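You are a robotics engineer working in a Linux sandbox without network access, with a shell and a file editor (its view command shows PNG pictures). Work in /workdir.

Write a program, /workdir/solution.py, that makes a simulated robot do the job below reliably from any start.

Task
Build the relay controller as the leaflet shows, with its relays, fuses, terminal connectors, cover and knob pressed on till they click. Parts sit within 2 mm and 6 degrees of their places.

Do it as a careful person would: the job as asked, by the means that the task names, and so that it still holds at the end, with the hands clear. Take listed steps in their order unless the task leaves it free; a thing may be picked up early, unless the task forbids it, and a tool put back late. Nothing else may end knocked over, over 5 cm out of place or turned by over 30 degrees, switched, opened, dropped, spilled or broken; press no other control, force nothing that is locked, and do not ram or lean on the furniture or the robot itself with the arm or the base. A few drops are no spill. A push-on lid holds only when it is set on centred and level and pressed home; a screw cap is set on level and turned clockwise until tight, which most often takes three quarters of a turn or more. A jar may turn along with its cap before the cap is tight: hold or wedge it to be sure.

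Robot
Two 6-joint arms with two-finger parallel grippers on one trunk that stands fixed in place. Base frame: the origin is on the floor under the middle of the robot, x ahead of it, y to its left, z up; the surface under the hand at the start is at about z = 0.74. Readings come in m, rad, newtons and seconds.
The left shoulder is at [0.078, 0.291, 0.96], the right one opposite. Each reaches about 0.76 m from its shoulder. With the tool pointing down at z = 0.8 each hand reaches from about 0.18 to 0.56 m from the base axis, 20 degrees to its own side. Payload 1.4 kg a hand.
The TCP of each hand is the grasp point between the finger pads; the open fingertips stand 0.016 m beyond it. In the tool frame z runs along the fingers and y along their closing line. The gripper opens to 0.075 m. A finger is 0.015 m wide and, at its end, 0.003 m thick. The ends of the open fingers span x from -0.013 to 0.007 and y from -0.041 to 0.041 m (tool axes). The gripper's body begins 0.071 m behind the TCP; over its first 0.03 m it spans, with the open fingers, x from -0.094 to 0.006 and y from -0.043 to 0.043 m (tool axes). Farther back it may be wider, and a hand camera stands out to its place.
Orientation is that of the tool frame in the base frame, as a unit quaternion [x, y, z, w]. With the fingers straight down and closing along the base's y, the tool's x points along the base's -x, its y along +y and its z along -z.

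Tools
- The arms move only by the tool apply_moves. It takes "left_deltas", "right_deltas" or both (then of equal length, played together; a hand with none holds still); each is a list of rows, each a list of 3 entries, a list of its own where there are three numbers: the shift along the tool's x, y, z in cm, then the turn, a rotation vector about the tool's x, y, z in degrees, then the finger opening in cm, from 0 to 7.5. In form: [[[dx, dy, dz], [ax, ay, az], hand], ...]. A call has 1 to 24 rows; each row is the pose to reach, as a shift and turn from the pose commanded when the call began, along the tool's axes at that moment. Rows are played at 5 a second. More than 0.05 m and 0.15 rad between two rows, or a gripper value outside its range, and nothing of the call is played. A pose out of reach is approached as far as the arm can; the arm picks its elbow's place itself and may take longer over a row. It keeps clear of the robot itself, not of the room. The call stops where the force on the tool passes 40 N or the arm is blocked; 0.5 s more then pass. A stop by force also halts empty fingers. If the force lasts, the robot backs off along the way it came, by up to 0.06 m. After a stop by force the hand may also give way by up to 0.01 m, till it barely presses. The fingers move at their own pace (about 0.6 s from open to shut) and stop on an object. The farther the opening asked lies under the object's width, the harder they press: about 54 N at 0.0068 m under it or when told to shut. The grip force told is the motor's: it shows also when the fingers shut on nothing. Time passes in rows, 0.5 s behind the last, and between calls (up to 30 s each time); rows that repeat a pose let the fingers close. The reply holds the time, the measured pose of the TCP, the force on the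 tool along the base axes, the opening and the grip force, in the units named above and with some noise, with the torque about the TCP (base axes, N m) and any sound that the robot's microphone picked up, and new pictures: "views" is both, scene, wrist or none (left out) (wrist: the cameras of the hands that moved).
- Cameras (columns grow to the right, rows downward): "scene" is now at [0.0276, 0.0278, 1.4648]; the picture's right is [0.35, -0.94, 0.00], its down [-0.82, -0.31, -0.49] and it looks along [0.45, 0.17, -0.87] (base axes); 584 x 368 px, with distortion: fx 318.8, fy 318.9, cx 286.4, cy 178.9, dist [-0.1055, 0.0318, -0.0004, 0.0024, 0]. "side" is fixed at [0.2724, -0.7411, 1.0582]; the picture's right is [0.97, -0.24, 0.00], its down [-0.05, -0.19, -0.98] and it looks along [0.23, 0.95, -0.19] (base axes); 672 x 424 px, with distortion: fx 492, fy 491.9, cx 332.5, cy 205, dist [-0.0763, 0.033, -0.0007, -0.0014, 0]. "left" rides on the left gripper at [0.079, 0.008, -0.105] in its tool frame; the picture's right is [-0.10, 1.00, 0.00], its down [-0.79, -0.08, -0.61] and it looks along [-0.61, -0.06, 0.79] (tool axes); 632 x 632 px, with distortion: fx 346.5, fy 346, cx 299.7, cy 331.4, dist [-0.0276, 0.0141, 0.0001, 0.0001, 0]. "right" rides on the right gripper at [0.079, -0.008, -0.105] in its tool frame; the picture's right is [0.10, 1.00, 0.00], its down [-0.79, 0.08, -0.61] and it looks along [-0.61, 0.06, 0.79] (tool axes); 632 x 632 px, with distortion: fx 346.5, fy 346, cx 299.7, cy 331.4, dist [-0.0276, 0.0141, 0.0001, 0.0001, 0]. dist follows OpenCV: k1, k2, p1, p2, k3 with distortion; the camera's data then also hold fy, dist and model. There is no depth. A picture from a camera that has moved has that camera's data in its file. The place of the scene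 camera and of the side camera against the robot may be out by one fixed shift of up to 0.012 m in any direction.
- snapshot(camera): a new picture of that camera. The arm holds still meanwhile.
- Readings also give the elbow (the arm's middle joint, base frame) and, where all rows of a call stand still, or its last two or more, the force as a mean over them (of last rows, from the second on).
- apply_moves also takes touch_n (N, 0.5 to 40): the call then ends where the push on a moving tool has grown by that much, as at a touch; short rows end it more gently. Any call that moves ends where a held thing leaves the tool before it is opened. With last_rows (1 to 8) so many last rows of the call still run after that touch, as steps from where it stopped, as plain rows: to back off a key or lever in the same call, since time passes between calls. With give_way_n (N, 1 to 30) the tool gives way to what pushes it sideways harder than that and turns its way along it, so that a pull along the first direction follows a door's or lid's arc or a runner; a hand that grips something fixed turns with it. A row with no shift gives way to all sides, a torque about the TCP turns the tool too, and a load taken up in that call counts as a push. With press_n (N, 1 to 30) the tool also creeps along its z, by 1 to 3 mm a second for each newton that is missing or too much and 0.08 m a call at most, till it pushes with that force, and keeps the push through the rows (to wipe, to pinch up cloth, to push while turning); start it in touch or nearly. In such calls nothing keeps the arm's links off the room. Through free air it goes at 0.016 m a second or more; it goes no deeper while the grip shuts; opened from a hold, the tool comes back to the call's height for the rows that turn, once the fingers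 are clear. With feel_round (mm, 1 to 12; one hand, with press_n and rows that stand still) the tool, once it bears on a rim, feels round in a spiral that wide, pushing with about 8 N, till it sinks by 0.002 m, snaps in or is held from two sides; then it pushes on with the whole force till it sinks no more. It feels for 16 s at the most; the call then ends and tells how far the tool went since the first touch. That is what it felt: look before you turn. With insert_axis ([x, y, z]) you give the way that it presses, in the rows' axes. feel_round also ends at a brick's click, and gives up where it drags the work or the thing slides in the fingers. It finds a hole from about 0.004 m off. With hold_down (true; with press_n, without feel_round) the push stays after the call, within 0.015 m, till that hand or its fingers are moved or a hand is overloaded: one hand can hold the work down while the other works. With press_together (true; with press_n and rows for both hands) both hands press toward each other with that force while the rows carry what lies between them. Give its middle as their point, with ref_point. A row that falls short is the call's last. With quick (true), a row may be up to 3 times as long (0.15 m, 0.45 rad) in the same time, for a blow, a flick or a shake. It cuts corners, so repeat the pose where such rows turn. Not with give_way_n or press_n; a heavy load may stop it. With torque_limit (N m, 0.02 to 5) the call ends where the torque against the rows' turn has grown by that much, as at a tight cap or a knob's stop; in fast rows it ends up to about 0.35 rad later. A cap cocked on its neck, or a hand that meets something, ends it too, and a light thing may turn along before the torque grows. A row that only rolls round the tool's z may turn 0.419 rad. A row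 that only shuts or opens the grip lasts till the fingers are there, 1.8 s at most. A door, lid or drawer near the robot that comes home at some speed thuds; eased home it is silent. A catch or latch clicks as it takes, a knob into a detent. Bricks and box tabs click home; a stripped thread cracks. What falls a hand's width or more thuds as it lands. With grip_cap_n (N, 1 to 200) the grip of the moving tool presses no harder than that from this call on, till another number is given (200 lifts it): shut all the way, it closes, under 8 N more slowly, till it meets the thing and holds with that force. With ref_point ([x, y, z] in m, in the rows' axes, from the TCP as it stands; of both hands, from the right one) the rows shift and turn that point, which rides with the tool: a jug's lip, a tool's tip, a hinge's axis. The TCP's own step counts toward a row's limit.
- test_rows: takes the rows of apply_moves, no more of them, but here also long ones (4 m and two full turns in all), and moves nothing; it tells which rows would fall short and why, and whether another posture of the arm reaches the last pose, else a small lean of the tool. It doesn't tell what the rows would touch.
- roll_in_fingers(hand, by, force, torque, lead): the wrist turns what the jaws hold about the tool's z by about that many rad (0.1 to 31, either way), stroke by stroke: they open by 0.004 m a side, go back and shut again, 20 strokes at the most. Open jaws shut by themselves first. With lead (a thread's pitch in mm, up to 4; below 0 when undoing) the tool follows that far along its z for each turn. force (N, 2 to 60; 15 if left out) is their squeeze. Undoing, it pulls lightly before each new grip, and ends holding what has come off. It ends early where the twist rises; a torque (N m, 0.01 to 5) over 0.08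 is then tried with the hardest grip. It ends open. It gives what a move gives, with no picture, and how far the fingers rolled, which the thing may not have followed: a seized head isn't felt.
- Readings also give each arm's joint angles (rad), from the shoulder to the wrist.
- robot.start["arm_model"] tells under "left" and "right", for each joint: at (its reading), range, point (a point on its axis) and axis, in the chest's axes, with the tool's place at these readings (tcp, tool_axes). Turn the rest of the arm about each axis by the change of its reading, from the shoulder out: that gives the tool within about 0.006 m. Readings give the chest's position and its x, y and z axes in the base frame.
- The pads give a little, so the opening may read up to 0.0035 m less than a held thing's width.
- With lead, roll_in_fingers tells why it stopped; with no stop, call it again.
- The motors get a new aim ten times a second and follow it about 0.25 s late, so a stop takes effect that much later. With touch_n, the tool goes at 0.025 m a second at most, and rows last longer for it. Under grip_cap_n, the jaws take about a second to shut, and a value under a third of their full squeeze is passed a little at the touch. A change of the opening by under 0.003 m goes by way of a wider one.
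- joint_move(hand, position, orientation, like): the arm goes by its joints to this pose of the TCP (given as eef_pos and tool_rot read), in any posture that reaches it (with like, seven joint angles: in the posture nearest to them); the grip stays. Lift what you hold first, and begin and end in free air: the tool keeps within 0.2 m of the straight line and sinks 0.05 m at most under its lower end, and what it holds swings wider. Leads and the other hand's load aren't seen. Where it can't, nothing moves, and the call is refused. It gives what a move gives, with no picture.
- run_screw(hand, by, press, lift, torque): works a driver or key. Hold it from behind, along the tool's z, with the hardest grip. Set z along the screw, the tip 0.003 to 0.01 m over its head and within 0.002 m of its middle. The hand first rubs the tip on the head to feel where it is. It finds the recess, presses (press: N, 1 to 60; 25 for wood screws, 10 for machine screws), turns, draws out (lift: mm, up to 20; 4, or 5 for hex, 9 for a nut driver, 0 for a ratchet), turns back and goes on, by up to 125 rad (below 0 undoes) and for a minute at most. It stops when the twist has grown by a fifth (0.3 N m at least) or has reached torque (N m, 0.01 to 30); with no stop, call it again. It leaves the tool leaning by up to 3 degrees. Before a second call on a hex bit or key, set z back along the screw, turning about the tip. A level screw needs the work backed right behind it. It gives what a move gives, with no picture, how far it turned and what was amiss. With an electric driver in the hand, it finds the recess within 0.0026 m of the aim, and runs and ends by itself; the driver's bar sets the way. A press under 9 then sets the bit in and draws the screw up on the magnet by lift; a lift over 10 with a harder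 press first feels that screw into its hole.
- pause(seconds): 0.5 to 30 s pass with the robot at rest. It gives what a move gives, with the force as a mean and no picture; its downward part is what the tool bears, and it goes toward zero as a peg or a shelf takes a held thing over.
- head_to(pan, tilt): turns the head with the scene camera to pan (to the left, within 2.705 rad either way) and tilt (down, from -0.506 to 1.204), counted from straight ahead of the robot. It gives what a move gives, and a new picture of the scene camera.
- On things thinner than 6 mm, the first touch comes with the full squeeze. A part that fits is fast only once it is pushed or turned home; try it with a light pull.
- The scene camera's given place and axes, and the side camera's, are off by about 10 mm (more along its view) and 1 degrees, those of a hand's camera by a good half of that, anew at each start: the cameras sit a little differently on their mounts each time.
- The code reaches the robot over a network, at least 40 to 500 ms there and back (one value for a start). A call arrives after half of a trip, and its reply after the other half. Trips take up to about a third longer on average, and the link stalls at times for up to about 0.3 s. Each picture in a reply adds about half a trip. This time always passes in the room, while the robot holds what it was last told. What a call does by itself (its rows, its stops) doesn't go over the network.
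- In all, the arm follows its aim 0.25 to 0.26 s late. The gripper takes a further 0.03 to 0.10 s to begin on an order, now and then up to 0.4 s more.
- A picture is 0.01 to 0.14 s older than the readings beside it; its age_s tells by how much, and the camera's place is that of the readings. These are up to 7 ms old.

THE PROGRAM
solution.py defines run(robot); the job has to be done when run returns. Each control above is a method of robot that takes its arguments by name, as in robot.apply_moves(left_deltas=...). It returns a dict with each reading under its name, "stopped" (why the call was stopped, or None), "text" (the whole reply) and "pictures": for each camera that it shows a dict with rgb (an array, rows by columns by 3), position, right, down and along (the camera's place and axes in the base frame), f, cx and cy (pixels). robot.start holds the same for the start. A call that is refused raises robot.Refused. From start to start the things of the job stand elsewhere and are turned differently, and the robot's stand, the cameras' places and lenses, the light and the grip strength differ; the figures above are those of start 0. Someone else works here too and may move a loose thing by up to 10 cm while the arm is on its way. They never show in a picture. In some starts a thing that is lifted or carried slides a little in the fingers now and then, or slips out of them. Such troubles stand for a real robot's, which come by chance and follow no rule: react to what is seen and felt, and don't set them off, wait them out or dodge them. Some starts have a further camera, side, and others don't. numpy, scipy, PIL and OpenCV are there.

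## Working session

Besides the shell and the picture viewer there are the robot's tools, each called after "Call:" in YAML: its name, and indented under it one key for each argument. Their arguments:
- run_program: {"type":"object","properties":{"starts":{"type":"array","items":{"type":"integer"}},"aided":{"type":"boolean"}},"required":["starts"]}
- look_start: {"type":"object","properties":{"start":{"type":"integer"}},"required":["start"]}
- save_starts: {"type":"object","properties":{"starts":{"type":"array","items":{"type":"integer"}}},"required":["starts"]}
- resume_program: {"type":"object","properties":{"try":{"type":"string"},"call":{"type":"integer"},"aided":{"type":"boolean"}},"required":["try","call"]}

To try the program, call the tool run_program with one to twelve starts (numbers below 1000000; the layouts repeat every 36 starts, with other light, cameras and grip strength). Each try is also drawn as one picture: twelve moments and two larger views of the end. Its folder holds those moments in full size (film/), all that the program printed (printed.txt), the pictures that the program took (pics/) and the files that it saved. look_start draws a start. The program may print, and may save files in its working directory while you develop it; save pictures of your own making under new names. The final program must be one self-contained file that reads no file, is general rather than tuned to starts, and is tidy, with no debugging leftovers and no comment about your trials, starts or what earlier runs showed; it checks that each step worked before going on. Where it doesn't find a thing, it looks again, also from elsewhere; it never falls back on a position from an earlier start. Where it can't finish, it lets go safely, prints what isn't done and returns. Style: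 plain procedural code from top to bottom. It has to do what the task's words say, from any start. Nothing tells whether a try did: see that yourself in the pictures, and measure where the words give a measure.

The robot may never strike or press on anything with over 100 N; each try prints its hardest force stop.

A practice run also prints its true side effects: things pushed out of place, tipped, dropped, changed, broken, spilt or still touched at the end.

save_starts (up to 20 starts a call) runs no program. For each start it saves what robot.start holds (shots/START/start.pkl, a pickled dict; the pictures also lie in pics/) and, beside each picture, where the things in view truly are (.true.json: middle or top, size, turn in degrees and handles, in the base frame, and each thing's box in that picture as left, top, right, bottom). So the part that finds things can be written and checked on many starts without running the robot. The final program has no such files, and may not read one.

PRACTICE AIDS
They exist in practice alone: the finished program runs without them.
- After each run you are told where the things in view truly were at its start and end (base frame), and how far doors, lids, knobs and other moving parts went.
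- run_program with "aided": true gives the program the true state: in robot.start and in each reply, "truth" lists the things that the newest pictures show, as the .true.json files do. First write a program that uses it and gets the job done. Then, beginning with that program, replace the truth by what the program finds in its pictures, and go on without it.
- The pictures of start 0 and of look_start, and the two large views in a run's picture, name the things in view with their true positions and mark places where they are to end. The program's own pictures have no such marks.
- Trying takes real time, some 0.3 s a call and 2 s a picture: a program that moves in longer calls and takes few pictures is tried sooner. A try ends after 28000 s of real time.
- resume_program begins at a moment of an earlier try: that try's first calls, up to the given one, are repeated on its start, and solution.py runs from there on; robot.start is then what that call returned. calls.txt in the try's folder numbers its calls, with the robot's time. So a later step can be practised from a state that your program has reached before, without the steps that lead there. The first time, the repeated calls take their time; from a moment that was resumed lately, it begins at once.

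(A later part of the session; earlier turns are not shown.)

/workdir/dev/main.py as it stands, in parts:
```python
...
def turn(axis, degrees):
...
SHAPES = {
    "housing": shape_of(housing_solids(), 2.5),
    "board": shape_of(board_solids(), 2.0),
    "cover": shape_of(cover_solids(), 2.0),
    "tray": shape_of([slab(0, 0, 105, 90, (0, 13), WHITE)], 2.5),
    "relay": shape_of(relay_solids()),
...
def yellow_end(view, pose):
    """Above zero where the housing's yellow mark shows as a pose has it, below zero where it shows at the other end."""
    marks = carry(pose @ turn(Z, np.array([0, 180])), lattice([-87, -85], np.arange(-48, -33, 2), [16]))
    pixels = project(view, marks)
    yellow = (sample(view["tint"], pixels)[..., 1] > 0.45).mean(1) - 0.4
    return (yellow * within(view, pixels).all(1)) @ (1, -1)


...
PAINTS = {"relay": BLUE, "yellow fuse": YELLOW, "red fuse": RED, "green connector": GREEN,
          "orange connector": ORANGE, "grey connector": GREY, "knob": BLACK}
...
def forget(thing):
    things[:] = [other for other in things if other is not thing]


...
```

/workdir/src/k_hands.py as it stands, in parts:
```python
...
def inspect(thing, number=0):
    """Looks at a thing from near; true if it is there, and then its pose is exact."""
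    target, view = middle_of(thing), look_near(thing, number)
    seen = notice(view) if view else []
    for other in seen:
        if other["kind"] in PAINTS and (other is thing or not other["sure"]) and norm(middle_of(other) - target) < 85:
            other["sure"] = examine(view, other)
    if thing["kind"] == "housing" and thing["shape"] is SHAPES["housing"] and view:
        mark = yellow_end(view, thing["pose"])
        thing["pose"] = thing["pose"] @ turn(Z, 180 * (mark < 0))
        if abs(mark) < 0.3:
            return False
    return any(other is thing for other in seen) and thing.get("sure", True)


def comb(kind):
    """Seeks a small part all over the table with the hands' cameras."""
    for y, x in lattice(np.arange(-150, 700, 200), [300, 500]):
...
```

```bash
cd /workdir && f() { sed -E 's/<(tray|board|cover)[^>]*>//g' | grep -v -E "fit view[0-9]+ (tray|cover|board)" | cut -c1-$1; }; awk '$1>=664 && $1<=745' runs/056_start317/log.txt | f 175 | head -90
```

```text
 665 1520.4       let_go  -> <green connector (372.1,147.4,750.7 y-110.1 t1.3)>  
 666 1520.4         refit view666 unit share 0.72 (425.7,173.5,741.0 y-111.2 t1.1) [-0.2 -2.   0.3 -0.   0.  -0.9]
 666 1520.4         fit view666 green connector share 0.34 (370.7,145.8,753.3 y-110.7 t0.6) [-0.1 -0.2  0.4 -0.5  0.5  0.5]
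 666 1520.4         fit view666 green connector share 0.34 (370.7,145.8,753.4 y-110.7 t0.5) [-0.1 -0.2 -2.5 -0.4  0.5  0.5]
 666 1520.4       seated_lift  -> None  
 666 1520.4     = True  
 666 1520.4   = True  
 666 1520.4 = None  
 666 1520.4 CHECKPOINT 666
 666 1520.4 mount grey connector
 666 1520.4   locate grey connector
 666 1520.4     inspect <grey connector (462.9,99.7,740.0 y0.0)> 0
 669 1527.4         fit view669 unit share 0.79 (428.3,171.3,741.4 y-111.4 t1.2) [ 1.   3.2  1.4  0.3 -1.2 -0.2]
 669 1527.4       notice view669 -> [<housing (428.3,171.3,740.0 y-111.4)>]  
 669 1527.4     = False  
 669 1527.4     inspect <grey connector (627.8,-330.9,740.0 y0.0)> 1
 673 1540.6       notice view673 -> [<grey connector (611.3,-301.5,740.0 y0.0)>]  
 673 1540.6         identify view673 grey connector share 0.89 (611.3,-302.3,739.6 y-5.4 t0.5) ['9.44', '9.44', '9.01']
 673 1540.6     = True  
 673 1540.6   = <grey connector (611.3,-302.4,740.0 y-5.4)>  
 673 1540.6   plan <grey connector (611.3,-302.4,740.0 y-5.4)> -> None  [2.4s]
 673 1540.6   clear_away <grey connector (462.9,99.7,740.0 y0.0)>
 673 1540.6     inspect <grey connector (462.9,99.7,740.0 y0.0)> 0
 676 1555.4         fit view676 unit share 0.82 (428.3,171.9,741.4 y-111.3 t1.2) [-0.5 -0.2  1.4  0.3 -1.2  0.1]
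 676 1555.4       notice view676 -> [ <housing (428.3,171.9,740.0 y-111.3)>]  
 676 1555.4     = False  
 676 1555.4     inspect <grey connector (462.9,99.7,740.0 y0.0)> 1
 678 1559.5         fit view678 unit share 0.74 (428.7,174.0,741.5 y-111.1 t1.2) [-2.1 -0.3  1.5  0.3 -1.1  0.2]
 678 1559.5       notice view678 -> [<housing (428.7,174.0,740.0 y-111.1)> <knob (574.3,348.7,740.0 y0.0)>]  
 678 1559.5     = False  
 678 1559.5     inspect <grey connector (462.9,99.7,740.0 y0.0)> 2
 680 1564.7         fit view680 unit share 0.74 (427.9,171.1,741.5 y-111.3 t1.4) [ 3.   0.3  1.5  0.5 -1.3 -0.2]
 680 1564.7       notice view680 -> [<housing (427.9,171.1,740.0 y-111.3)>]  
 680 1564.7     = False  
 680 1564.7     inspect <grey connector (462.9,99.7,740.0 y0.0)> 3
 682 1568.8         fit view682 unit share 0.82 (428.4,171.3,741.5 y-111.4 t1.2) [-0.4  0.4  1.5  0.3 -1.2 -0.1]
 682 1568.8       notice view682 -> [ <housing (428.4,171.3,740.0 y-111.4)>]  
 682 1568.8     = False  
 682 1568.8     inspect <grey connector (462.9,99.7,740.0 y0.0)> 4
 684 1572.7         fit view684 unit share 0.75 (428.6,173.6,741.2 y-111.2 t1.1) [-2.2 -0.7  1.2  0.3 -1.1  0.2]
 684 1572.7       notice view684 -> [<housing (428.6,173.6,740.0 y-111.2)> <knob (574.1,348.0,740.0 y0.0)>]  
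 684 1572.7     = False  
 684 1572.7   = None  
 684 1572.7   locate grey connector
 684 1572.7     inspect <grey connector (462.9,99.7,740.0 y0.0)> 1
 686 1575.8         fit view686 unit share 0.73 (428.6,173.8,741.5 y-111.1 t1.2) [-0.2 -0.1  1.5  0.3 -1.1  0. ]
 686 1575.8       notice view686 -> [<housing (428.6,173.8,740.0 y-111.1)> <knob (574.3,348.5,740.0 y0.0)>]  
 686 1575.8     = False  
 686 1575.8     inspect <grey connector (611.3,-302.4,740.0 y-5.4)> 1
 690 1589.4       notice view690 -> [<grey connector (611.3,-302.4,740.0 y-5.4)>]  
 690 1589.4         identify view690 grey connector share 0.75 (611.4,-300.8,739.0 y-5.6 t0.3) ['9.67', '9.66', '9.27']
 690 1589.4     = True  
 690 1589.4   = <grey connector (611.3,-300.9,740.0 y-5.6)>  
 690 1589.4   plan <grey connector (611.3,-300.9,740.0 y-5.6)> -> [right w14 grip[  0. -32.   0.]@[-4.2  0.  29.1] ->(355.0,10.0,740.0 y120.0) cost 0 goal None margins [10 10]
 690 1589.4   take <grey connector (611.3,-300.9,740.0 y-5.6)>
 695 1602.0       refit view695 grey connector share 0.61 (609.5,-302.7,740.7 y-5.6) [-1.6 -2.   0.7 -0.   0.   0. ]
 699 1611.6   = True  
 699 1611.6   set_down right (355.0,10.0,740.0 y120.0) 10
 703 1621.9       refit view703 grey connector share 0.65 (349.8,12.1,769.5 y119.6 t0.8) [ 1.   0.2  0.2  0.1 -0.3 -0.4]
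 709 1635.4     let_go  -> <grey connector (356.7,6.5,741.0 y119.9 t0.7)>  
 709 1635.4   = True  
 709 1635.4   locate grey connector
 709 1635.4     inspect <grey connector (355.0,10.0,740.0 y120.0)> 0
 715 1651.8         fit view715 unit share 0.55 (426.2,170.2,740.7 y-111.0 t1.7) [ 4.2 -1.   0.7 -0.2 -1.7  0.1]
 715 1651.8       notice view715 -> [<housing (426.2,170.2,740.0 y-111.0)> <grey connector (355.0,10.0,740.0 y120.0)> <orange connector (257.6,-114.9,740.0 y15.6)>]  
 715 1651.8         identify view715 grey connector share 0.60 (356.5,1.6,743.8 y119.6 t2.4) ['11.28', '10.64', '10.31']
 715 1651.8     = True  
 715 1651.8   = <grey connector (356.6,2.2,740.0 y119.6)>  
 715 1651.8   plan <grey connector (356.6,2.2,740.0 y119.6)> -> None  [2.4s]
 715 1651.8   clear_away <grey connector (462.9,99.7,740.0 y0.0)>
 715 1651.8     inspect <grey connector (462.9,99.7,740.0 y0.0)> 0
 717 1658.1         fit view717 unit share 0.79 (428.2,172.1,741.3 y-111.3 t1.3) [-2.5  1.1  1.3  0.2 -1.3 -0.3]
 717 1658.1       notice view717 -> [ <housing (428.2,172.1,740.0 y-111.3)> <grey connector (356.6,2.2,740.0 y119.6)>]  
 717 1658.1     = False  
 717 1658.1     inspect <grey connector (462.9,99.7,740.0 y0.0)> 1
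 719 1662.1         fit view719 unit share 0.74 (428.8,174.0,741.4 y-111.1 t1.2) [-2.  -0.1  1.4  0.3 -1.1  0.2]
 719 1662.1       notice view719 -> [<housing (428.8,174.0,740.0 y-111.1)> <knob (574.3,348.8,740.0 y0.0)>]  
 719 1662.1     = False  
 719 1662.1     inspect <grey connector (462.9,99.7,740.0 y0.0)> 2
 721 1667.3         fit view721 unit share 0.66 (428.0,171.0,741.7 y-111.3 t1.4) [ 3.1  0.3  1.7  0.5 -1.4 -0.2]
 721 1667.3       notice view721 -> [<housing (428.0,171.0,740.0 y-111.3)> <grey connector (356.6,2.2,740.0 y119.6)>]  
 721 1667.3     = False  
 721 1667.3     inspect <grey connector (462.9,99.7,740.0 y0.0)> 3
 723 1671.1         fit view723 unit share 0.80 (428.3,171.6,741.5 y-111.4 t1.2) [-0.7  0.1  1.5  0.3 -1.2 -0. ]
 723 1671.1       notice view723 -> [ <housing (428.3,171.6,740.0 y-111.4)> <grey connector (356.6,2.2,740.0 y119.6)>]  
 723 1671.1     = False  
 723 1671.1     inspect <grey connector (462.9,99.7,740.0 y0.0)> 4
 725 1675.1         fit view725 unit share 0.74 (428.1,173.0,741.5 y-111.3 t1.2) [-1.3 -0.6  1.5  0.3 -1.1  0.1]
 725 1675.1       notice view725 -> [<housing (428.1,173.0,740.0 y-111.3)> <knob (574.1,347.4,740.0 y0.0)>]  
 725 1675.1     = False  
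```

```bash
cd /workdir && awk '$1>=685 && $1<=790' runs/056_start329/log.txt | grep -v -E "fit view[0-9]+ (tray|cover|board|unit)" | cut -c1-150 | head -70
```

```text
 687 1243.8   = True  
 687 1243.8   insert left
 687 1243.8     approach 
 689 1247.6         refit view689 orange connector share 0.52 (314.8,134.7,819.8 y-113.4 t0.4) [-0.7 -0.2  0.2  0.1  0.5 -0. ]
 692 1252.3     = True  
 692 1252.3     engage left
 692 1252.3       hover 
 696 1259.0       = (375.0,110.0,788.3 y66.5 rest5 t0.7)  
 701 1264.4         fit view701 orange connector share 0.39 (373.7,107.7,753.3 y-113.5 t1.0) [ 0.3 -0.   0.4  0.  -0.2 -0. ]
 701 1264.4       held_misfit  -> [[-1.3 -0.6  0. ] 0.04 1.25]  
 701 1264.4       press 
 705 1271.0           fit view705 orange connector share 0.30 (373.3,107.6,751.8 y-114.0 t1.0) [ 0.3 -0.   0.4  0.  -0.4 -0.1]
 705 1271.0         held_misfit  -> [[-0.5 -0.9  0. ] -0.54 1.01]  
 705 1271.0       = True  
 705 1271.0     = True  
 706 1273.7     make_sure 
 708 1276.5       let_go  -> <orange connector (374.6,109.2,752.9 y-114.3 t0.8)>  
 709 1276.5         fit view709 orange connector share 0.14 (373.6,108.5,750.8 y-113.8 t1.1) [ 0.   0.1 -1.9  0.7  0.1 -0.2]
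 709 1276.5         fit view709 orange connector share 0.12 (373.5,108.4,757.2 y-113.6 t1.2) [0.2 0.1 1.6 0.9 0.3 0. ]
 709 1276.5       seated_lift  -> None  
 709 1276.5       push_home left
 722 1296.7       = None  
 723 1296.7         fit view723 orange connector share 0.17 (373.8,108.4,752.5 y-113.7 t1.1) [ 0.1  0.2 -0.3  0.7  0.3 -0.1]
 723 1296.7         fit view723 orange connector share 0.13 (373.7,108.4,758.4 y-113.6 t1.0) [ 0.2  0.1  2.6  0.6  0.4 -0. ]
 723 1296.7       seated_lift  -> None  
 723 1296.7       push_home left
 734 1318.7       = None  
 735 1318.7         fit view735 orange connector share 0.17 (372.3,109.5,753.7 y-113.2 t2.1) [ 0.1  0.2  0.8  2.  -0.   0.4]
 735 1318.7         fit view735 orange connector share 0.17 (372.3,109.5,753.8 y-113.1 t2.4) [-0.1  0.2 -2.   2.2  0.1  0.5]
 735 1318.7       seated_lift  -> None  
 735 1318.7     = False  
 735 1318.7   = False  
 735 1318.7   locate housing
 735 1318.7     retrieve orange connector
 740 1329.5       notice view740 -> [<tray (368.0,-94.7,740.0 y90.8)> <cover (332.7,332.4,740.0 y-178.9)> <housing (430.2,135.9,740.0 y66.2)> <orange 
 740 1329.5       inspect <orange connector (173.4,111.7,740.0 y0.0)>
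 740 1329.5       = False  
 742 1334.4       notice view742 -> [<tray (372.2,-97.0,740.0 y90.9)> <housing (432.8,133.9,740.0 y66.4)> <knob (508.6,316.8,740.0 y0.0)>]  
 742 1334.4         identify view742 orange connector share 0.68 (364.6,84.4,774.9 y66.3 rest5 t0.8) ['9.33', '9.30', '9.29']
 742 1334.4         fit view742 orange connector share 0.65 (363.0,87.1,779.6 y65.7 rest5 t2.0) [-0.2  0.3  0.3 -0.9 -1.   0.5]
 742 1334.4       find_on view742 -> <orange connector (362.8,87.4,780.1 y65.7 rest5 t2.0)>  
 742 1334.4       lift_off <orange connector (362.8,87.4,780.1 y65.7 rest5 t2.0)>
 742 1334.4         plan <orange connector (362.8,87.4,780.1 y65.7 rest5 t2.0)> -> [left w14 grip[  -0. -142.   -0.]@[-12.7   0.    3.7] ->(290.8,560.
 742 1334.4         take <orange connector (362.8,87.4,780.1 y65.7 rest5 t2.0)>
 746 1355.9             refit view746 orange connector share 0.46 (360.6,83.9,782.3 y66.3 rest5 t2.0) [-4.2 -0.5 -2.1 -0.   0.  -0.6]
 750 1363.5         = True  
 750 1363.5         set_down left (290.8,560.6,746.4 y120.0 rest1) 10
 754 1374.8             refit view754 orange connector share 0.62 (291.8,562.6,775.6 y120.1 rest1 t1.3) [ 2.2  0.1  0.4 -0.   0.8 -0. ]
 760 1385.0           let_go  -> <orange connector (292.1,561.8,748.6 y119.8 rest1 t0.7)>  
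 760 1385.0         = True  
 760 1385.0       = True  
 760 1385.0     = None  
 760 1385.0     inspect <housing (432.8,133.9,740.0 y66.4)> 0
 763 1391.8       notice view763 -> [<tray (368.3,-91.8,740.0 y91.5)> <housing (429.0,134.3,740.0 y64.2)> <knob (509.3,316.4,740.0 y0.0)>]  
 763 1391.8     = True  
 763 1391.8   = <housing (429.0,134.3,740.0 y64.2)>  
 763 1391.8   locate orange connector
 763 1391.8     inspect <orange connector (290.8,560.6,746.4 y120.0 rest1)> 0
 765 1395.9       notice view765 -> [<orange connector (290.8,560.6,746.4 y120.0 rest1)>]  
 765 1395.9         identify view765 orange connector share 0.68 (291.5,568.4,747.1 y119.2 rest1 t1.8) ['10.34', '10.14', '10.08']
 765 1395.9     = True  
 765 1395.9   = <orange connector (291.5,568.4,746.4 y119.2 rest1)>  
 765 1395.9   plan <orange connector (291.5,568.4,746.4 y119.2 rest1)> -> [left w14 grip[ -0. -90.  -0.]@[-10.6   0.   14.8] ->(356.4,578.2,746.4 y150
 765 1395.9   take <orange connector (291.5,568.4,746.4 y119.2 rest1)>
 769 1405.6       refit view769 orange connector share 0.54 (290.4,566.8,747.3 y119.8 rest1) [-0.9  1.8 -0.9 -0.7 -0.  -0. ]
 773 1412.8   = True  
 773 1412.8   set_down left (356.4,578.2,746.4 y150.0 rest1) 10
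 776 1418.3       refit view776 orange connector share 0.42 (354.4,577.4,772.4 y150.2 rest1 t4.1) [-0.8  0.1  1.7  0.1 -3.3  0.1]
 781 1427.1     let_go  -> <orange connector (357.6,579.2,748.2 y150.2 rest1 t0.3)>  
 781 1427.1   = True  
```

```bash
cd /workdir && python - <<'EOF'
p='src/k_hands.py'
s=open(p).read()
old='''    if thing["kind"] == "housing" and thing["shape"] is SHAPES["housing"] and view:
        mark = yellow_end(view, thing["pose"])
        thing["pose"] = thing["pose"] @ turn(Z, 180 * (mark < 0))
        if abs(mark) < 0.3:
            return False
    return any(other is thing for other in seen) and thing.get("sure", True)
'''
new='''    if thing["kind"] == "housing" and thing["shape"] is SHAPES["housing"] and view:
        mark = yellow_end(view, thing["pose"])
        thing["pose"] = thing["pose"] @ turn(Z, 180 * (mark < 0))
        if abs(mark) < 0.3:
            return False
    thing["missed"] = 0 if any(other is thing for other in seen) else thing.get("missed", 0) + 1
    if thing["missed"] > 2 and thing["kind"] in PAINTS:
        forget(thing)
    return not thing["missed"] and thing.get("sure", True)
'''
assert old in s; open(p,'w').write(s.replace(old,new))
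EOF
./build.sh; awk '$1>=672 && $1<=790' runs/056_start333/log.txt | grep -v -E "fit view[0-9]+ (tray|cover|board|unit)" | cut -c1-150 | head -90
```

```text
 673 1255.3       = (440.9,382.0,785.9 y-175.1 rest5 t9.9)  
 676 1258.0         fit view676 orange connector share 0.13 (448.1,382.6,759.2 y95.5 t1.1) [ 0.1  0.3 -0.2 -0.5  0.1  0. ]
 676 1258.0       held_misfit  -> [[1.6 1.6 0. ] -0.04 9.49]  
 680 1263.6         fit view680 orange connector share 0.13 (443.2,383.7,752.7 y95.3 t0.2) [ 0.   0.2 -0.2 -0.4  0.1  0. ]
 680 1263.6       held_misfit  -> [[-0.6 -3.8  0. ] -0.73 6.20]  
 684 1269.2         fit view684 orange connector share 0.12 (443.9,383.3,752.3 y95.7 t0.3) [ 0.1  0.3 -0.2 -0.5  0.1  0. ]
 684 1269.2       held_misfit  -> [[-0.5 -3.5  0. ] -0.17 6.11]  
 688 1274.9         fit view688 orange connector share 0.12 (444.8,383.5,752.4 y95.5 t0.2) [ 0.1  0.3 -0.2 -0.5  0.1  0. ]
 688 1274.9       held_misfit  -> [[-0.5 -3.5  0. ] -0.18 6.07]  
 692 1280.4         fit view692 orange connector share 0.13 (445.4,383.8,752.5 y95.6 t0.6) [ 0.1  0.3 -0.2 -0.5  0.1  0. ]
 692 1280.4       held_misfit  -> [[-0.5 -3.5  0. ] 0.04 6.18]  
 696 1286.0         fit view696 orange connector share 0.11 (452.6,384.9,752.3 y95.2 t1.5) [ 0.1  0.3 -0.2 -0.4  0.1  0. ]
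 696 1286.0       held_misfit  -> [[-0.5 -3.5  0. ] 1.56 6.38]  
 700 1292.0       held_misfit  -> None  
 700 1292.0     = False  
 701 1294.7     approach 
 704 1298.7         refit view704 orange connector share 0.29 (307.8,375.0,820.4 y93.8 t2.5) [-0.1  0.4 -0.7 -2.6  0.3  0.2]
 707 1304.4     = True  
 707 1304.4     engage left
 707 1304.4       hover 
 711 1311.8       = (460.0,381.2,786.7 y179.7 rest5 t9.8)  
 714 1314.6         fit view714 orange connector share 0.19 (464.8,381.3,759.5 y90.5 t0.4) [ 0.   0.6 -0.4  0.4  0.   0. ]
 714 1314.6       held_misfit  -> [[ 2.1 -0.5  0. ] 0.11 9.04]  
 718 1320.2         fit view718 orange connector share 0.12 (464.6,383.5,753.0 y90.1 t0.4) [ 0.1  0.3 -0.2 -0.4  0.1  0. ]
 718 1320.2       held_misfit  -> [[-0.8 -3.6  0. ] -0.31 6.20]  
 722 1325.8         fit view722 orange connector share 0.12 (470.1,384.7,752.4 y90.2 t1.2) [ 0.1  0.3 -0.2 -0.4  0.1  0. ]
 722 1325.8       held_misfit  -> [[-0.6 -3.5  0. ] 1.12 6.32]  
 726 1331.8         fit view726 orange connector share 0.19 (478.1,384.2,752.1 y88.6 t1.2) [ 0.1  0.5 -0.3  0.1  0.1  0.1]
 726 1331.8       held_misfit  -> [[-0.3 -3.9  0. ] 1.76 6.33]  
 730 1337.7         fit view730 orange connector share 0.21 (489.6,383.6,752.6 y86.5 t2.1) [ 0.1  0.4 -0.2 -0.2  0.1  0. ]
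 730 1337.7       held_misfit  -> [[-0.3 -3.7  0. ] 2.46 6.53]  
 734 1343.6       held_misfit  -> None  
 734 1343.6     = False  
 735 1346.3     set_down left (331.0,442.0,740.0 y180.0)
 738 1353.7         refit view738 orange connector share 0.29 (332.8,443.9,767.6 y-179.7 t3.4) [-0.3  0.6 -0.6 -2.1 -0.6 -0.3]
 743 1363.0       let_go  -> <orange connector (331.9,443.2,742.4 y-179.7 t0.7)>  
 743 1363.0     = True  
 743 1363.0   = False  
 743 1363.0   locate housing
 743 1363.0     inspect <housing (444.3,341.9,740.0 y-95.9)> 0
 746 1367.8       notice view746 -> [<cover (582.9,402.6,740.0 y-61.3)> <housing (457.9,343.4,740.0 y-98.7)> <orange connector (331.0,442.0,740.0 y180
 746 1367.8     = True  
 746 1367.8   = <housing (457.9,343.4,740.0 y-98.7)>  
 746 1367.8   locate orange connector
 746 1367.8     inspect <orange connector (331.0,442.0,740.0 y180.0)> 0
 748 1370.7       notice view748 -> [<housing (456.8,347.9,740.0 y-98.5)> <knob (258.2,420.2,740.0 y0.0)> <orange connector (331.0,442.0,740.0 y180.0)
 748 1370.7         identify view748 knob share 0.39 (259.3,420.9,743.1 y57.8 t0.5) ['9.86', '9.50', '9.21']
 748 1370.7         identify view748 orange connector share 0.76 (332.9,444.8,740.0 y178.7 t0.7) ['10.13', '9.54', '9.53']
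 748 1370.7     = True  
 748 1370.7   = <orange connector (332.7,444.7,740.0 y178.7)>  
 748 1370.7   plan <orange connector (332.7,444.7,740.0 y178.7)> -> [left w13 grip[ 0.  0. 90.]@[-0.   0.7 29. ] ->(504.2,387.4,751.3 y81.5) cost 0 go
 748 1370.7   take <orange connector (332.7,444.7,740.0 y178.7)>
 752 1380.7       refit view752 orange connector share 0.69 (332.1,445.9,738.3 y-179.2 t0.1) [ 0.6 -1.2 -1.7 -0.   0.1  2.1]
 756 1388.3   = True  
 756 1388.3   insert left
 756 1388.3     approach 
 758 1393.1         refit view758 orange connector share 0.40 (360.7,408.9,820.2 y82.0 t0.5) [-0.1 -1.1 -0.2 -0.2 -0.1 -0.1]
 761 1398.5     = True  
 761 1398.5     engage left
 761 1398.5       hover 
 765 1405.7       = (502.0,384.8,788.4 y171.5 rest5 t0.2)  
 770 1411.4       !! {'heard': 'snap'} [-0.5 -0.3  0.6]
 771 1414.2     = True  
 772 1416.1     make_sure 
 774 1419.5       let_go  -> <orange connector (505.8,385.2,748.0 y81.3 t0.7)>  
 775 1419.5         fit view775 orange connector share 0.60 (503.1,384.9,750.8 y81.7 t0.5) [-0.   0.  -0.7  0.3 -0.3  0.1]
 775 1419.5         fit view775 orange connector share 0.60 (503.1,384.9,750.9 y81.7 t0.5) [-0.   0.1 -3.5  0.2 -0.3  0.1]
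 775 1419.5       seated_lift  -> -0.41  
 775 1419.5     = True  
 775 1419.5   = True  
 775 1419.5 = None  
 775 1419.5 CHECKPOINT 775
 775 1419.5 mount cover
 775 1419.5   locate cover
 775 1419.5     inspect <cover (582.9,402.6,740.0 y-61.3)> 0
 778 1423.5       notice view778 -> [<cover (584.8,406.7,740.0 y-61.2)> <housing (459.1,346.5,740.0 y-98.3)>]  
 778 1423.5     = True  
 778 1423.5   = <cover (584.8,406.7,740.0 y-61.2)>  
 778 1423.5   plan <cover (584.8,406.7,740.0 y-61.2)> -> [left w54 grip[-18.8   0.  179. ]@[-1.8 -0.  39.6] ->(459.1,346.5,756.0 y-98.3) cost 0 goal 0
 778 1423.5   take <cover (584.8,406.7,740.0 y-61.2)>
 787 1441.6   = True  
 787 1441.6   insert left
 787 1441.6     approach 
```

```bash
cd /workdir && for r in 329 333; do grep -E "(identify|refit).*orange|plan <orange" runs/056_start$r/log.txt | cut -c1-190 | head -14; echo; done
```

```text
 477  855.6         identify view477 orange connector share 0.84 (292.8,109.2,740.8 y-52.7 t1.8) ['11.06', '10.52', '10.45']
 679 1227.6         identify view679 orange connector share 0.62 (295.5,107.6,739.8 y-52.2 t1.8) ['11.28', '11.01', '10.91']
 679 1227.6   plan <orange connector (295.4,108.1,740.0 y-52.2)> -> [left w14 grip[0. 0. 0.]@[-0.7  0.  29. ] ->(374.7,107.8,751.3 y-113.7) cost 0 goal 0 margins [10  6]]  
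 683 1236.1       refit view683 orange connector share 0.64 (295.6,107.9,736.4 y-51.6 t0.1) [ 0.3  0.  -3.6 -0.1 -0.1  0.6]
 689 1247.6         refit view689 orange connector share 0.52 (314.8,134.7,819.8 y-113.4 t0.4) [-0.7 -0.2  0.2  0.1  0.5 -0. ]
 742 1334.4         identify view742 orange connector share 0.68 (364.6,84.4,774.9 y66.3 rest5 t0.8) ['9.33', '9.30', '9.29']
 742 1334.4         plan <orange connector (362.8,87.4,780.1 y65.7 rest5 t2.0)> -> [left w14 grip[  -0. -142.   -0.]@[-12.7   0.    3.7] ->(290.8,560.6,746.4 y120.0 rest1) cost 0 goal None m
 746 1355.9             refit view746 orange connector share 0.46 (360.6,83.9,782.3 y66.3 rest5 t2.0) [-4.2 -0.5 -2.1 -0.   0.  -0.6]
 754 1374.8             refit view754 orange connector share 0.62 (291.8,562.6,775.6 y120.1 rest1 t1.3) [ 2.2  0.1  0.4 -0.   0.8 -0. ]
 765 1395.9         identify view765 orange connector share 0.68 (291.5,568.4,747.1 y119.2 rest1 t1.8) ['10.34', '10.14', '10.08']
 765 1395.9   plan <orange connector (291.5,568.4,746.4 y119.2 rest1)> -> [left w14 grip[ -0. -90.  -0.]@[-10.6   0.   14.8] ->(356.4,578.2,746.4 y150.0 rest1) cost 0 goal None margins [10 1
 769 1405.6       refit view769 orange connector share 0.54 (290.4,566.8,747.3 y119.8 rest1) [-0.9  1.8 -0.9 -0.7 -0.  -0. ]
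 776 1418.3       refit view776 orange connector share 0.42 (354.4,577.4,772.4 y150.2 rest1 t4.1) [-0.8  0.1  1.7  0.1 -3.3  0.1]
 784 1432.4         identify view784 orange connector share 0.65 (361.3,580.8,745.5 y148.3 rest1 t3.5) ['10.26', '9.99', '9.85']

 628 1165.4         identify view628 orange connector share 0.84 (555.8,-121.5,739.4 y-52.7 t0.8) ['10.82', '10.29', '10.25']
 628 1165.4   plan <orange connector (556.0,-121.3,740.0 y-52.7)> -> [right w13 grip[-15.7 -15.7 -89. ]@[ 0.  -3.6 29.6] ->(391.0,118.0,740.0 y-30.0) cost 0 goal None margins [10 10]]  
 632 1173.9       refit view632 orange connector share 0.73 (555.9,-117.8,738.7 y-52.3) [-2.9  2.1 -1.3 -0.  -0.   0.5]
 640 1189.2       refit view640 orange connector share 0.61 (390.7,116.1,765.7 y-31.8 t2.7) [-0.4 -2.1  0.2 -2.4  0.3 -0.4]
 654 1217.6         identify view654 orange connector share 0.71 (392.0,116.1,738.5 y-29.9 t1.4) ['11.55', '11.08', '10.94']
 654 1217.6   plan <orange connector (391.8,116.3,740.0 y-29.9)> -> [left w13 grip[ 0.  0. 90.]@[-0.   0.7 29. ] ->(446.0,384.2,751.3 y95.7) cost 0 goal 0 margins [10 10]]  
 658 1227.7       refit view658 orange connector share 0.70 (390.3,117.9,740.8 y-31.2 t0.1) [-2.1  0.6  0.8  0.  -0.  -1.3]
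 666 1242.7         refit view666 orange connector share 0.47 (299.1,370.0,821.2 y96.1 t9.7) [ 0.1 -0.4  0.8  9.5  0.5  0.4]
 704 1298.7         refit view704 orange connector share 0.29 (307.8,375.0,820.4 y93.8 t2.5) [-0.1  0.4 -0.7 -2.6  0.3  0.2]
 738 1353.7         refit view738 orange connector share 0.29 (332.8,443.9,767.6 y-179.7 t3.4) [-0.3  0.6 -0.6 -2.1 -0.6 -0.3]
 748 1370.7         identify view748 orange connector share 0.76 (332.9,444.8,740.0 y178.7 t0.7) ['10.13', '9.54', '9.53']
 748 1370.7   plan <orange connector (332.7,444.7,740.0 y178.7)> -> [left w13 grip[ 0.  0. 90.]@[-0.   0.7 29. ] ->(504.2,387.4,751.3 y81.5) cost 0 goal 0 margins [10 10]]  
 752 1380.7       refit view752 orange connector share 0.69 (332.1,445.9,738.3 y-179.2 t0.1) [ 0.6 -1.2 -1.7 -0.   0.1  2.1]
 758 1393.1         refit view758 orange connector share 0.40 (360.7,408.9,820.2 y82.0 t0.5) [-0.1 -1.1 -0.2 -0.2 -0.1 -0.1]
```

```bash
cd /workdir && awk '$1>=689 && $1<=709' runs/056_start329/log.txt | grep -E "unit" | cut -c1-150; awk '$1>=693 && $1<=708' runs/056_start329/moves.txt | cut -c1-110; python tools/ov.py 056_start329 692 701 705 709 723 742 2>&1 | tail -3; cp v.png v2.png;  python tools/ov.py 056_start333 658 666 676 680 704 758
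```

```text
 689 1247.6         refit view689 unit share 0.73 (430.4,134.7,741.0 y66.5 t0.5) [ 1.   0.7  1.  -0.3  0.4  0.2]
 692 1252.3         refit view692 unit share 0.65 (430.2,134.0,740.7 y66.4 t0.6) [-0.7 -0.  -0.4 -0.   0.2 -0. ]
 701 1264.4         refit view701 unit share 0.54 (429.6,134.8,740.5 y66.5 t0.8) [ 0.5  0.8 -0.2 -0.   0.1  0.1]
 705 1271.0           refit view705 unit share 0.54 (428.6,134.1,739.0 y66.5 t1.0) [-1.   0.6 -1.6  0.1  0.3  0. ]
 709 1276.5         refit view709 unit share 0.62 (429.4,134.1,741.0 y66.4 t0.7) [ 0.3 -0.7  2.1 -0.  -0.3 -0.1]
693 1253.8 left rows 3 F[ 0.3 -0.5  0.3] gap 13.0 pos [385.8  94.5 811.7] 
694 1256.0 left rows 8 F[-0.3  0.9  0.7] gap 13.0 pos [387.4  92.2 801.8] 
695 1257.7 left rows 6 F[-1.3  0.1  0.9] gap 13.0 pos [386.8  93.1 795.2] 
696 1259.0 left rows 4 F[ 0.9 -0.3  0.6] gap 13.0 pos [386.8  93.4 791.5] 
697 1260.4 left rows 4 F[ 0.5  0.4 -0.1] gap 13.0 pos [387.   93.1 788.8] 
698 1261.7 left rows 4 F[-0.5 -0.5 -0.2] gap 13.0 pos [386.4  93.3 785.1] 
699 1263.1 left rows 4 F[-0.8 -0.1  2. ] gap 13.0 pos [386.8  93.3 784.3] 
700 1264.4 left rows 4 F[-0.4  0.4  3.6] gap 13.0 pos [386.8  93.2 784.1] 
702 1267.3 left rows 8 F[-0.7  0.7 14.9] gap 13.0 pos [385.5  92.3 781.7] 
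703 1269.4 left rows 8 F[-0.1 -0.3 20.6] gap 13.0 pos [385.4  92.3 780.1] 
704 1271.0 left rows 5 F[-1.5 -0.9  8. ] gap 13.0 pos [386.5  93.2 782.9] 
706 1273.7 left rows 7 F[-0.3 -0.7  2.6] gap 13.0 pos [387.7  93.9 784.2] 
707 1275.0 left rows 4 F[ 0.9 -1.1  0.6] gap 22.7 pos [386.4  93.8 782.5] 
708 1276.5 left rows 5 F[ 0.  -0.5 -1.1] gap 22.7 pos [384.3  95.2 808.5] 
```

View /workdir/v2.png

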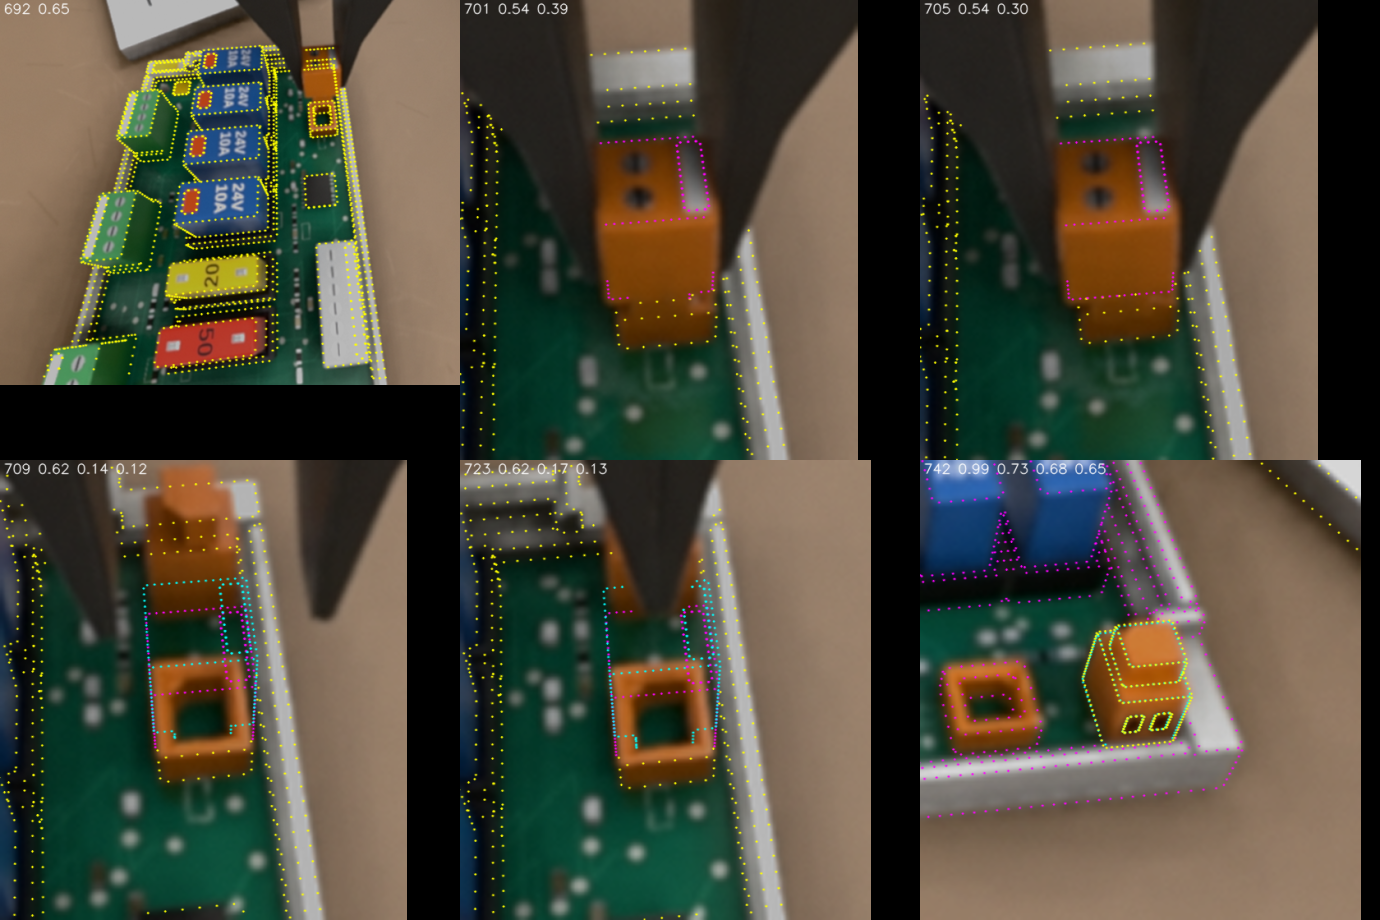

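View /workdir/v.png

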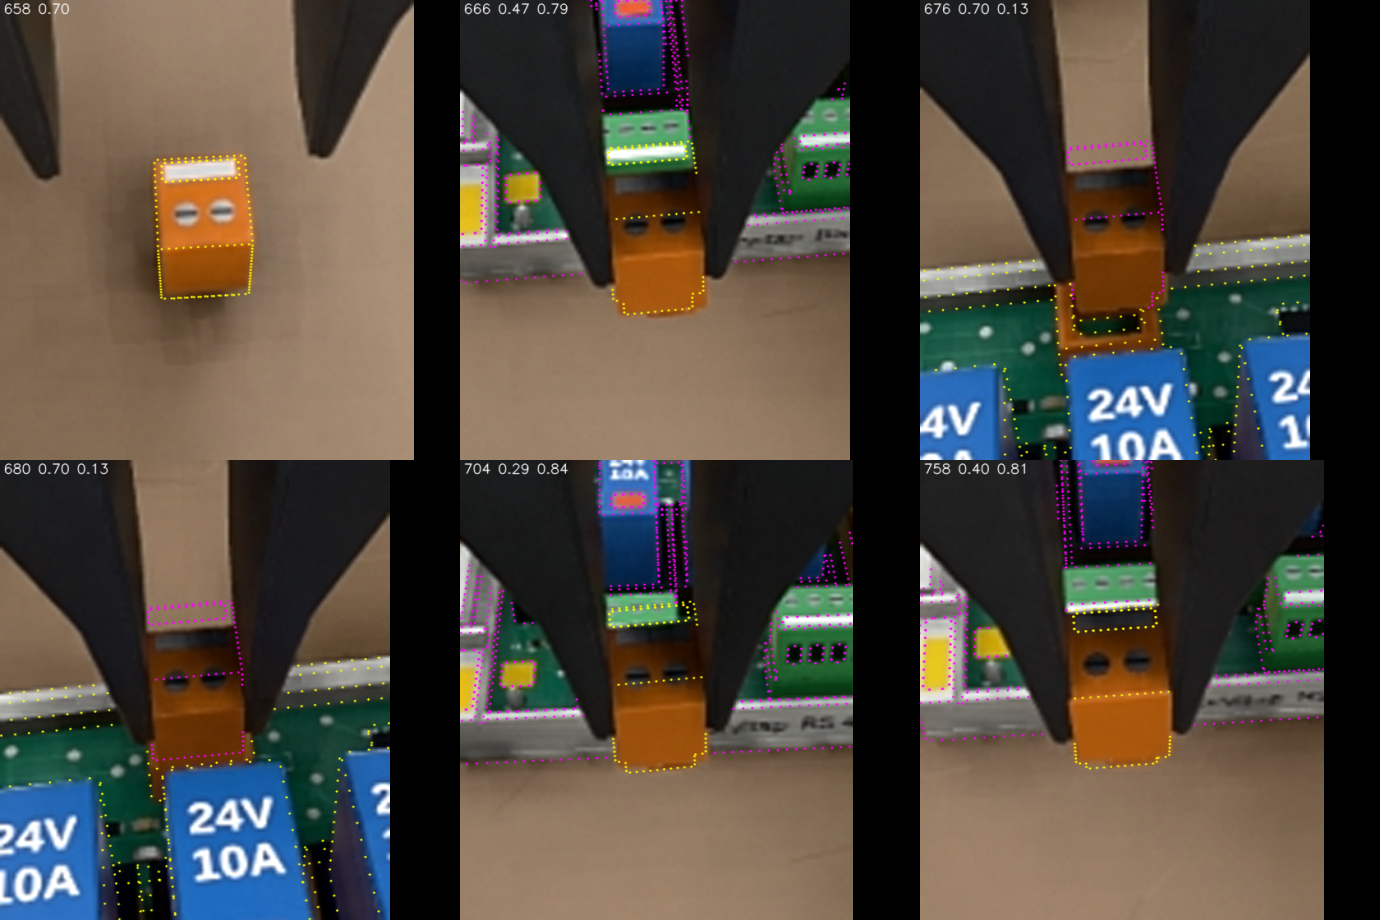

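```bash
cd /workdir && ls && wc -l src/*.py dev/main.py solution.py final_054.py && cmp solution.py final_054.py; diff final_054.py dev/main.py | head -250
```

```text
Gt.pkl
build.sh
dev
devsol.py
fallback_040.py
fallback_049.py
ffit.pkl
final_050.py
final_054.py
lay_a.png
lay_b.png
pics
runs
shots
solution.py
src
src_036
src_039
src_044
src_048
src_049
src_050
src_054
start0
state_a.pkl
state_b.pkl
state_c.pkl
state_d.pkl
state_e.pkl
state_f.pkl
state_g.pkl
state_h.pkl
state_i.pkl
state_j.pkl
stiff.pkl
tools
v.png
v2.png
v3.png
   141 src/a_base.py
   145 src/b_shapes.py
   290 src/c_vision.py
   188 src/d_motion.py
   106 src/e_calib.py
    99 src/f_parts.py
    69 src/g_room.py
   166 src/h_plan.py
    25 src/i_unit.py
   229 src/j_world.py
   449 src/k_hands.py
   278 src/l_fit.py
  2185 dev/main.py
  2168 solution.py
  2168 final_054.py
  8706 total
309a310,322
> def table_colour(rgb):
>     """The table's colour in a picture, whatever the camera's cast; its usual brown if too little of it shows."""
>     pixels = rgb[::4, ::4].reshape(-1, 3) + 1
>     pixels = pixels[pixels[:, 0] > 40]
>     hues = np.log(pixels[:, :2] / pixels[:, 1:])
>     plain, pale = (((hues > (least, 0.02)) & (hues < (0.36, 0.42))).all(1) for least in (0.08, 0.02))
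>     brown = plain if plain.sum() > 500 else pale
>     for _ in range(3):
>         if brown.sum() > 200:
>             brown = (np.abs(hues - np.median(hues[brown], 0)) < (0.06, 0.1)).all(1)
>     return np.median(pixels[brown], 0) if brown.sum() > 200 else TABLE
> 
> 
313,316c326
<     pixels = rgb[::4, ::4].reshape(-1, 3) + 1
<     warm, yellow = np.log(pixels[:, 0] / pixels[:, 1]), np.log(pixels[:, 1] / pixels[:, 2])
<     brown = (warm > 0.08) & (warm < 0.36) & (yellow > 0.02) & (yellow < 0.42) & (pixels[:, 0] > 40)
<     image = rgb * (TABLE / np.median(pixels[brown], 0)).astype(np.float32) if brown.sum() > 200 else rgb
---
>     image = rgb * (TABLE / table_colour(rgb)).astype(np.float32)
1379c1389
<         if min(distances, default=99) < 25:
---
>         if min(distances, default=99) < 45:
1610,1612c1620,1624
<     """A near picture of a thing, from another side for each number, or None."""
<     target = middle_of(thing)
<     first = thing.get("taker") or (BUILDER if radial(BUILDER, target)[1] < 575 else None)
---
>     """A near picture of a thing, from another side for each number and at times with the other hand, or None."""
>     target, distance = middle_of(thing), 290 if thing["kind"] in LARGE else 195
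>     steep = lattice([0], [12, 25, 0, -15], [0])
>     able = [hand for hand in SIDE if viewpoint(hand, target, steep, distance) is not None]
>     first = thing.get("taker") or (BUILDER if BUILDER in able and radial(BUILDER, target)[1] < 575 else None)
1613a1626,1627
>     if number % 4 > 1 and hands[1] in able:
>         hands.reverse()
1615c1629
<     view = look_at(hands[0], target, postures, 290 if thing["kind"] in LARGE else 195)
---
>     view = look_at(hands[0], target, postures, distance)
1631c1645,1648
<     return any(other is thing for other in seen) and thing.get("sure", True)
---
>     thing["missed"] = 0 if any(other is thing for other in seen) else thing.get("missed", 0) + 1
>     if thing["missed"] > 2 and thing["kind"] in PAINTS:
>         forget(thing)
>     return not thing["missed"] and thing.get("sure", True)
1644c1661
<     for number in range(9):
---
>     for number in range(12):
1651c1668
<             failures = thing.get("doubts", 0) + len(thing.get("tried", []))
---
>             failures = max(number, thing.get("doubts", 0)) + len(thing.get("tried", []))
1657c1674
<         view = survey(number)
---
>         view = survey(number + number // 3)
```

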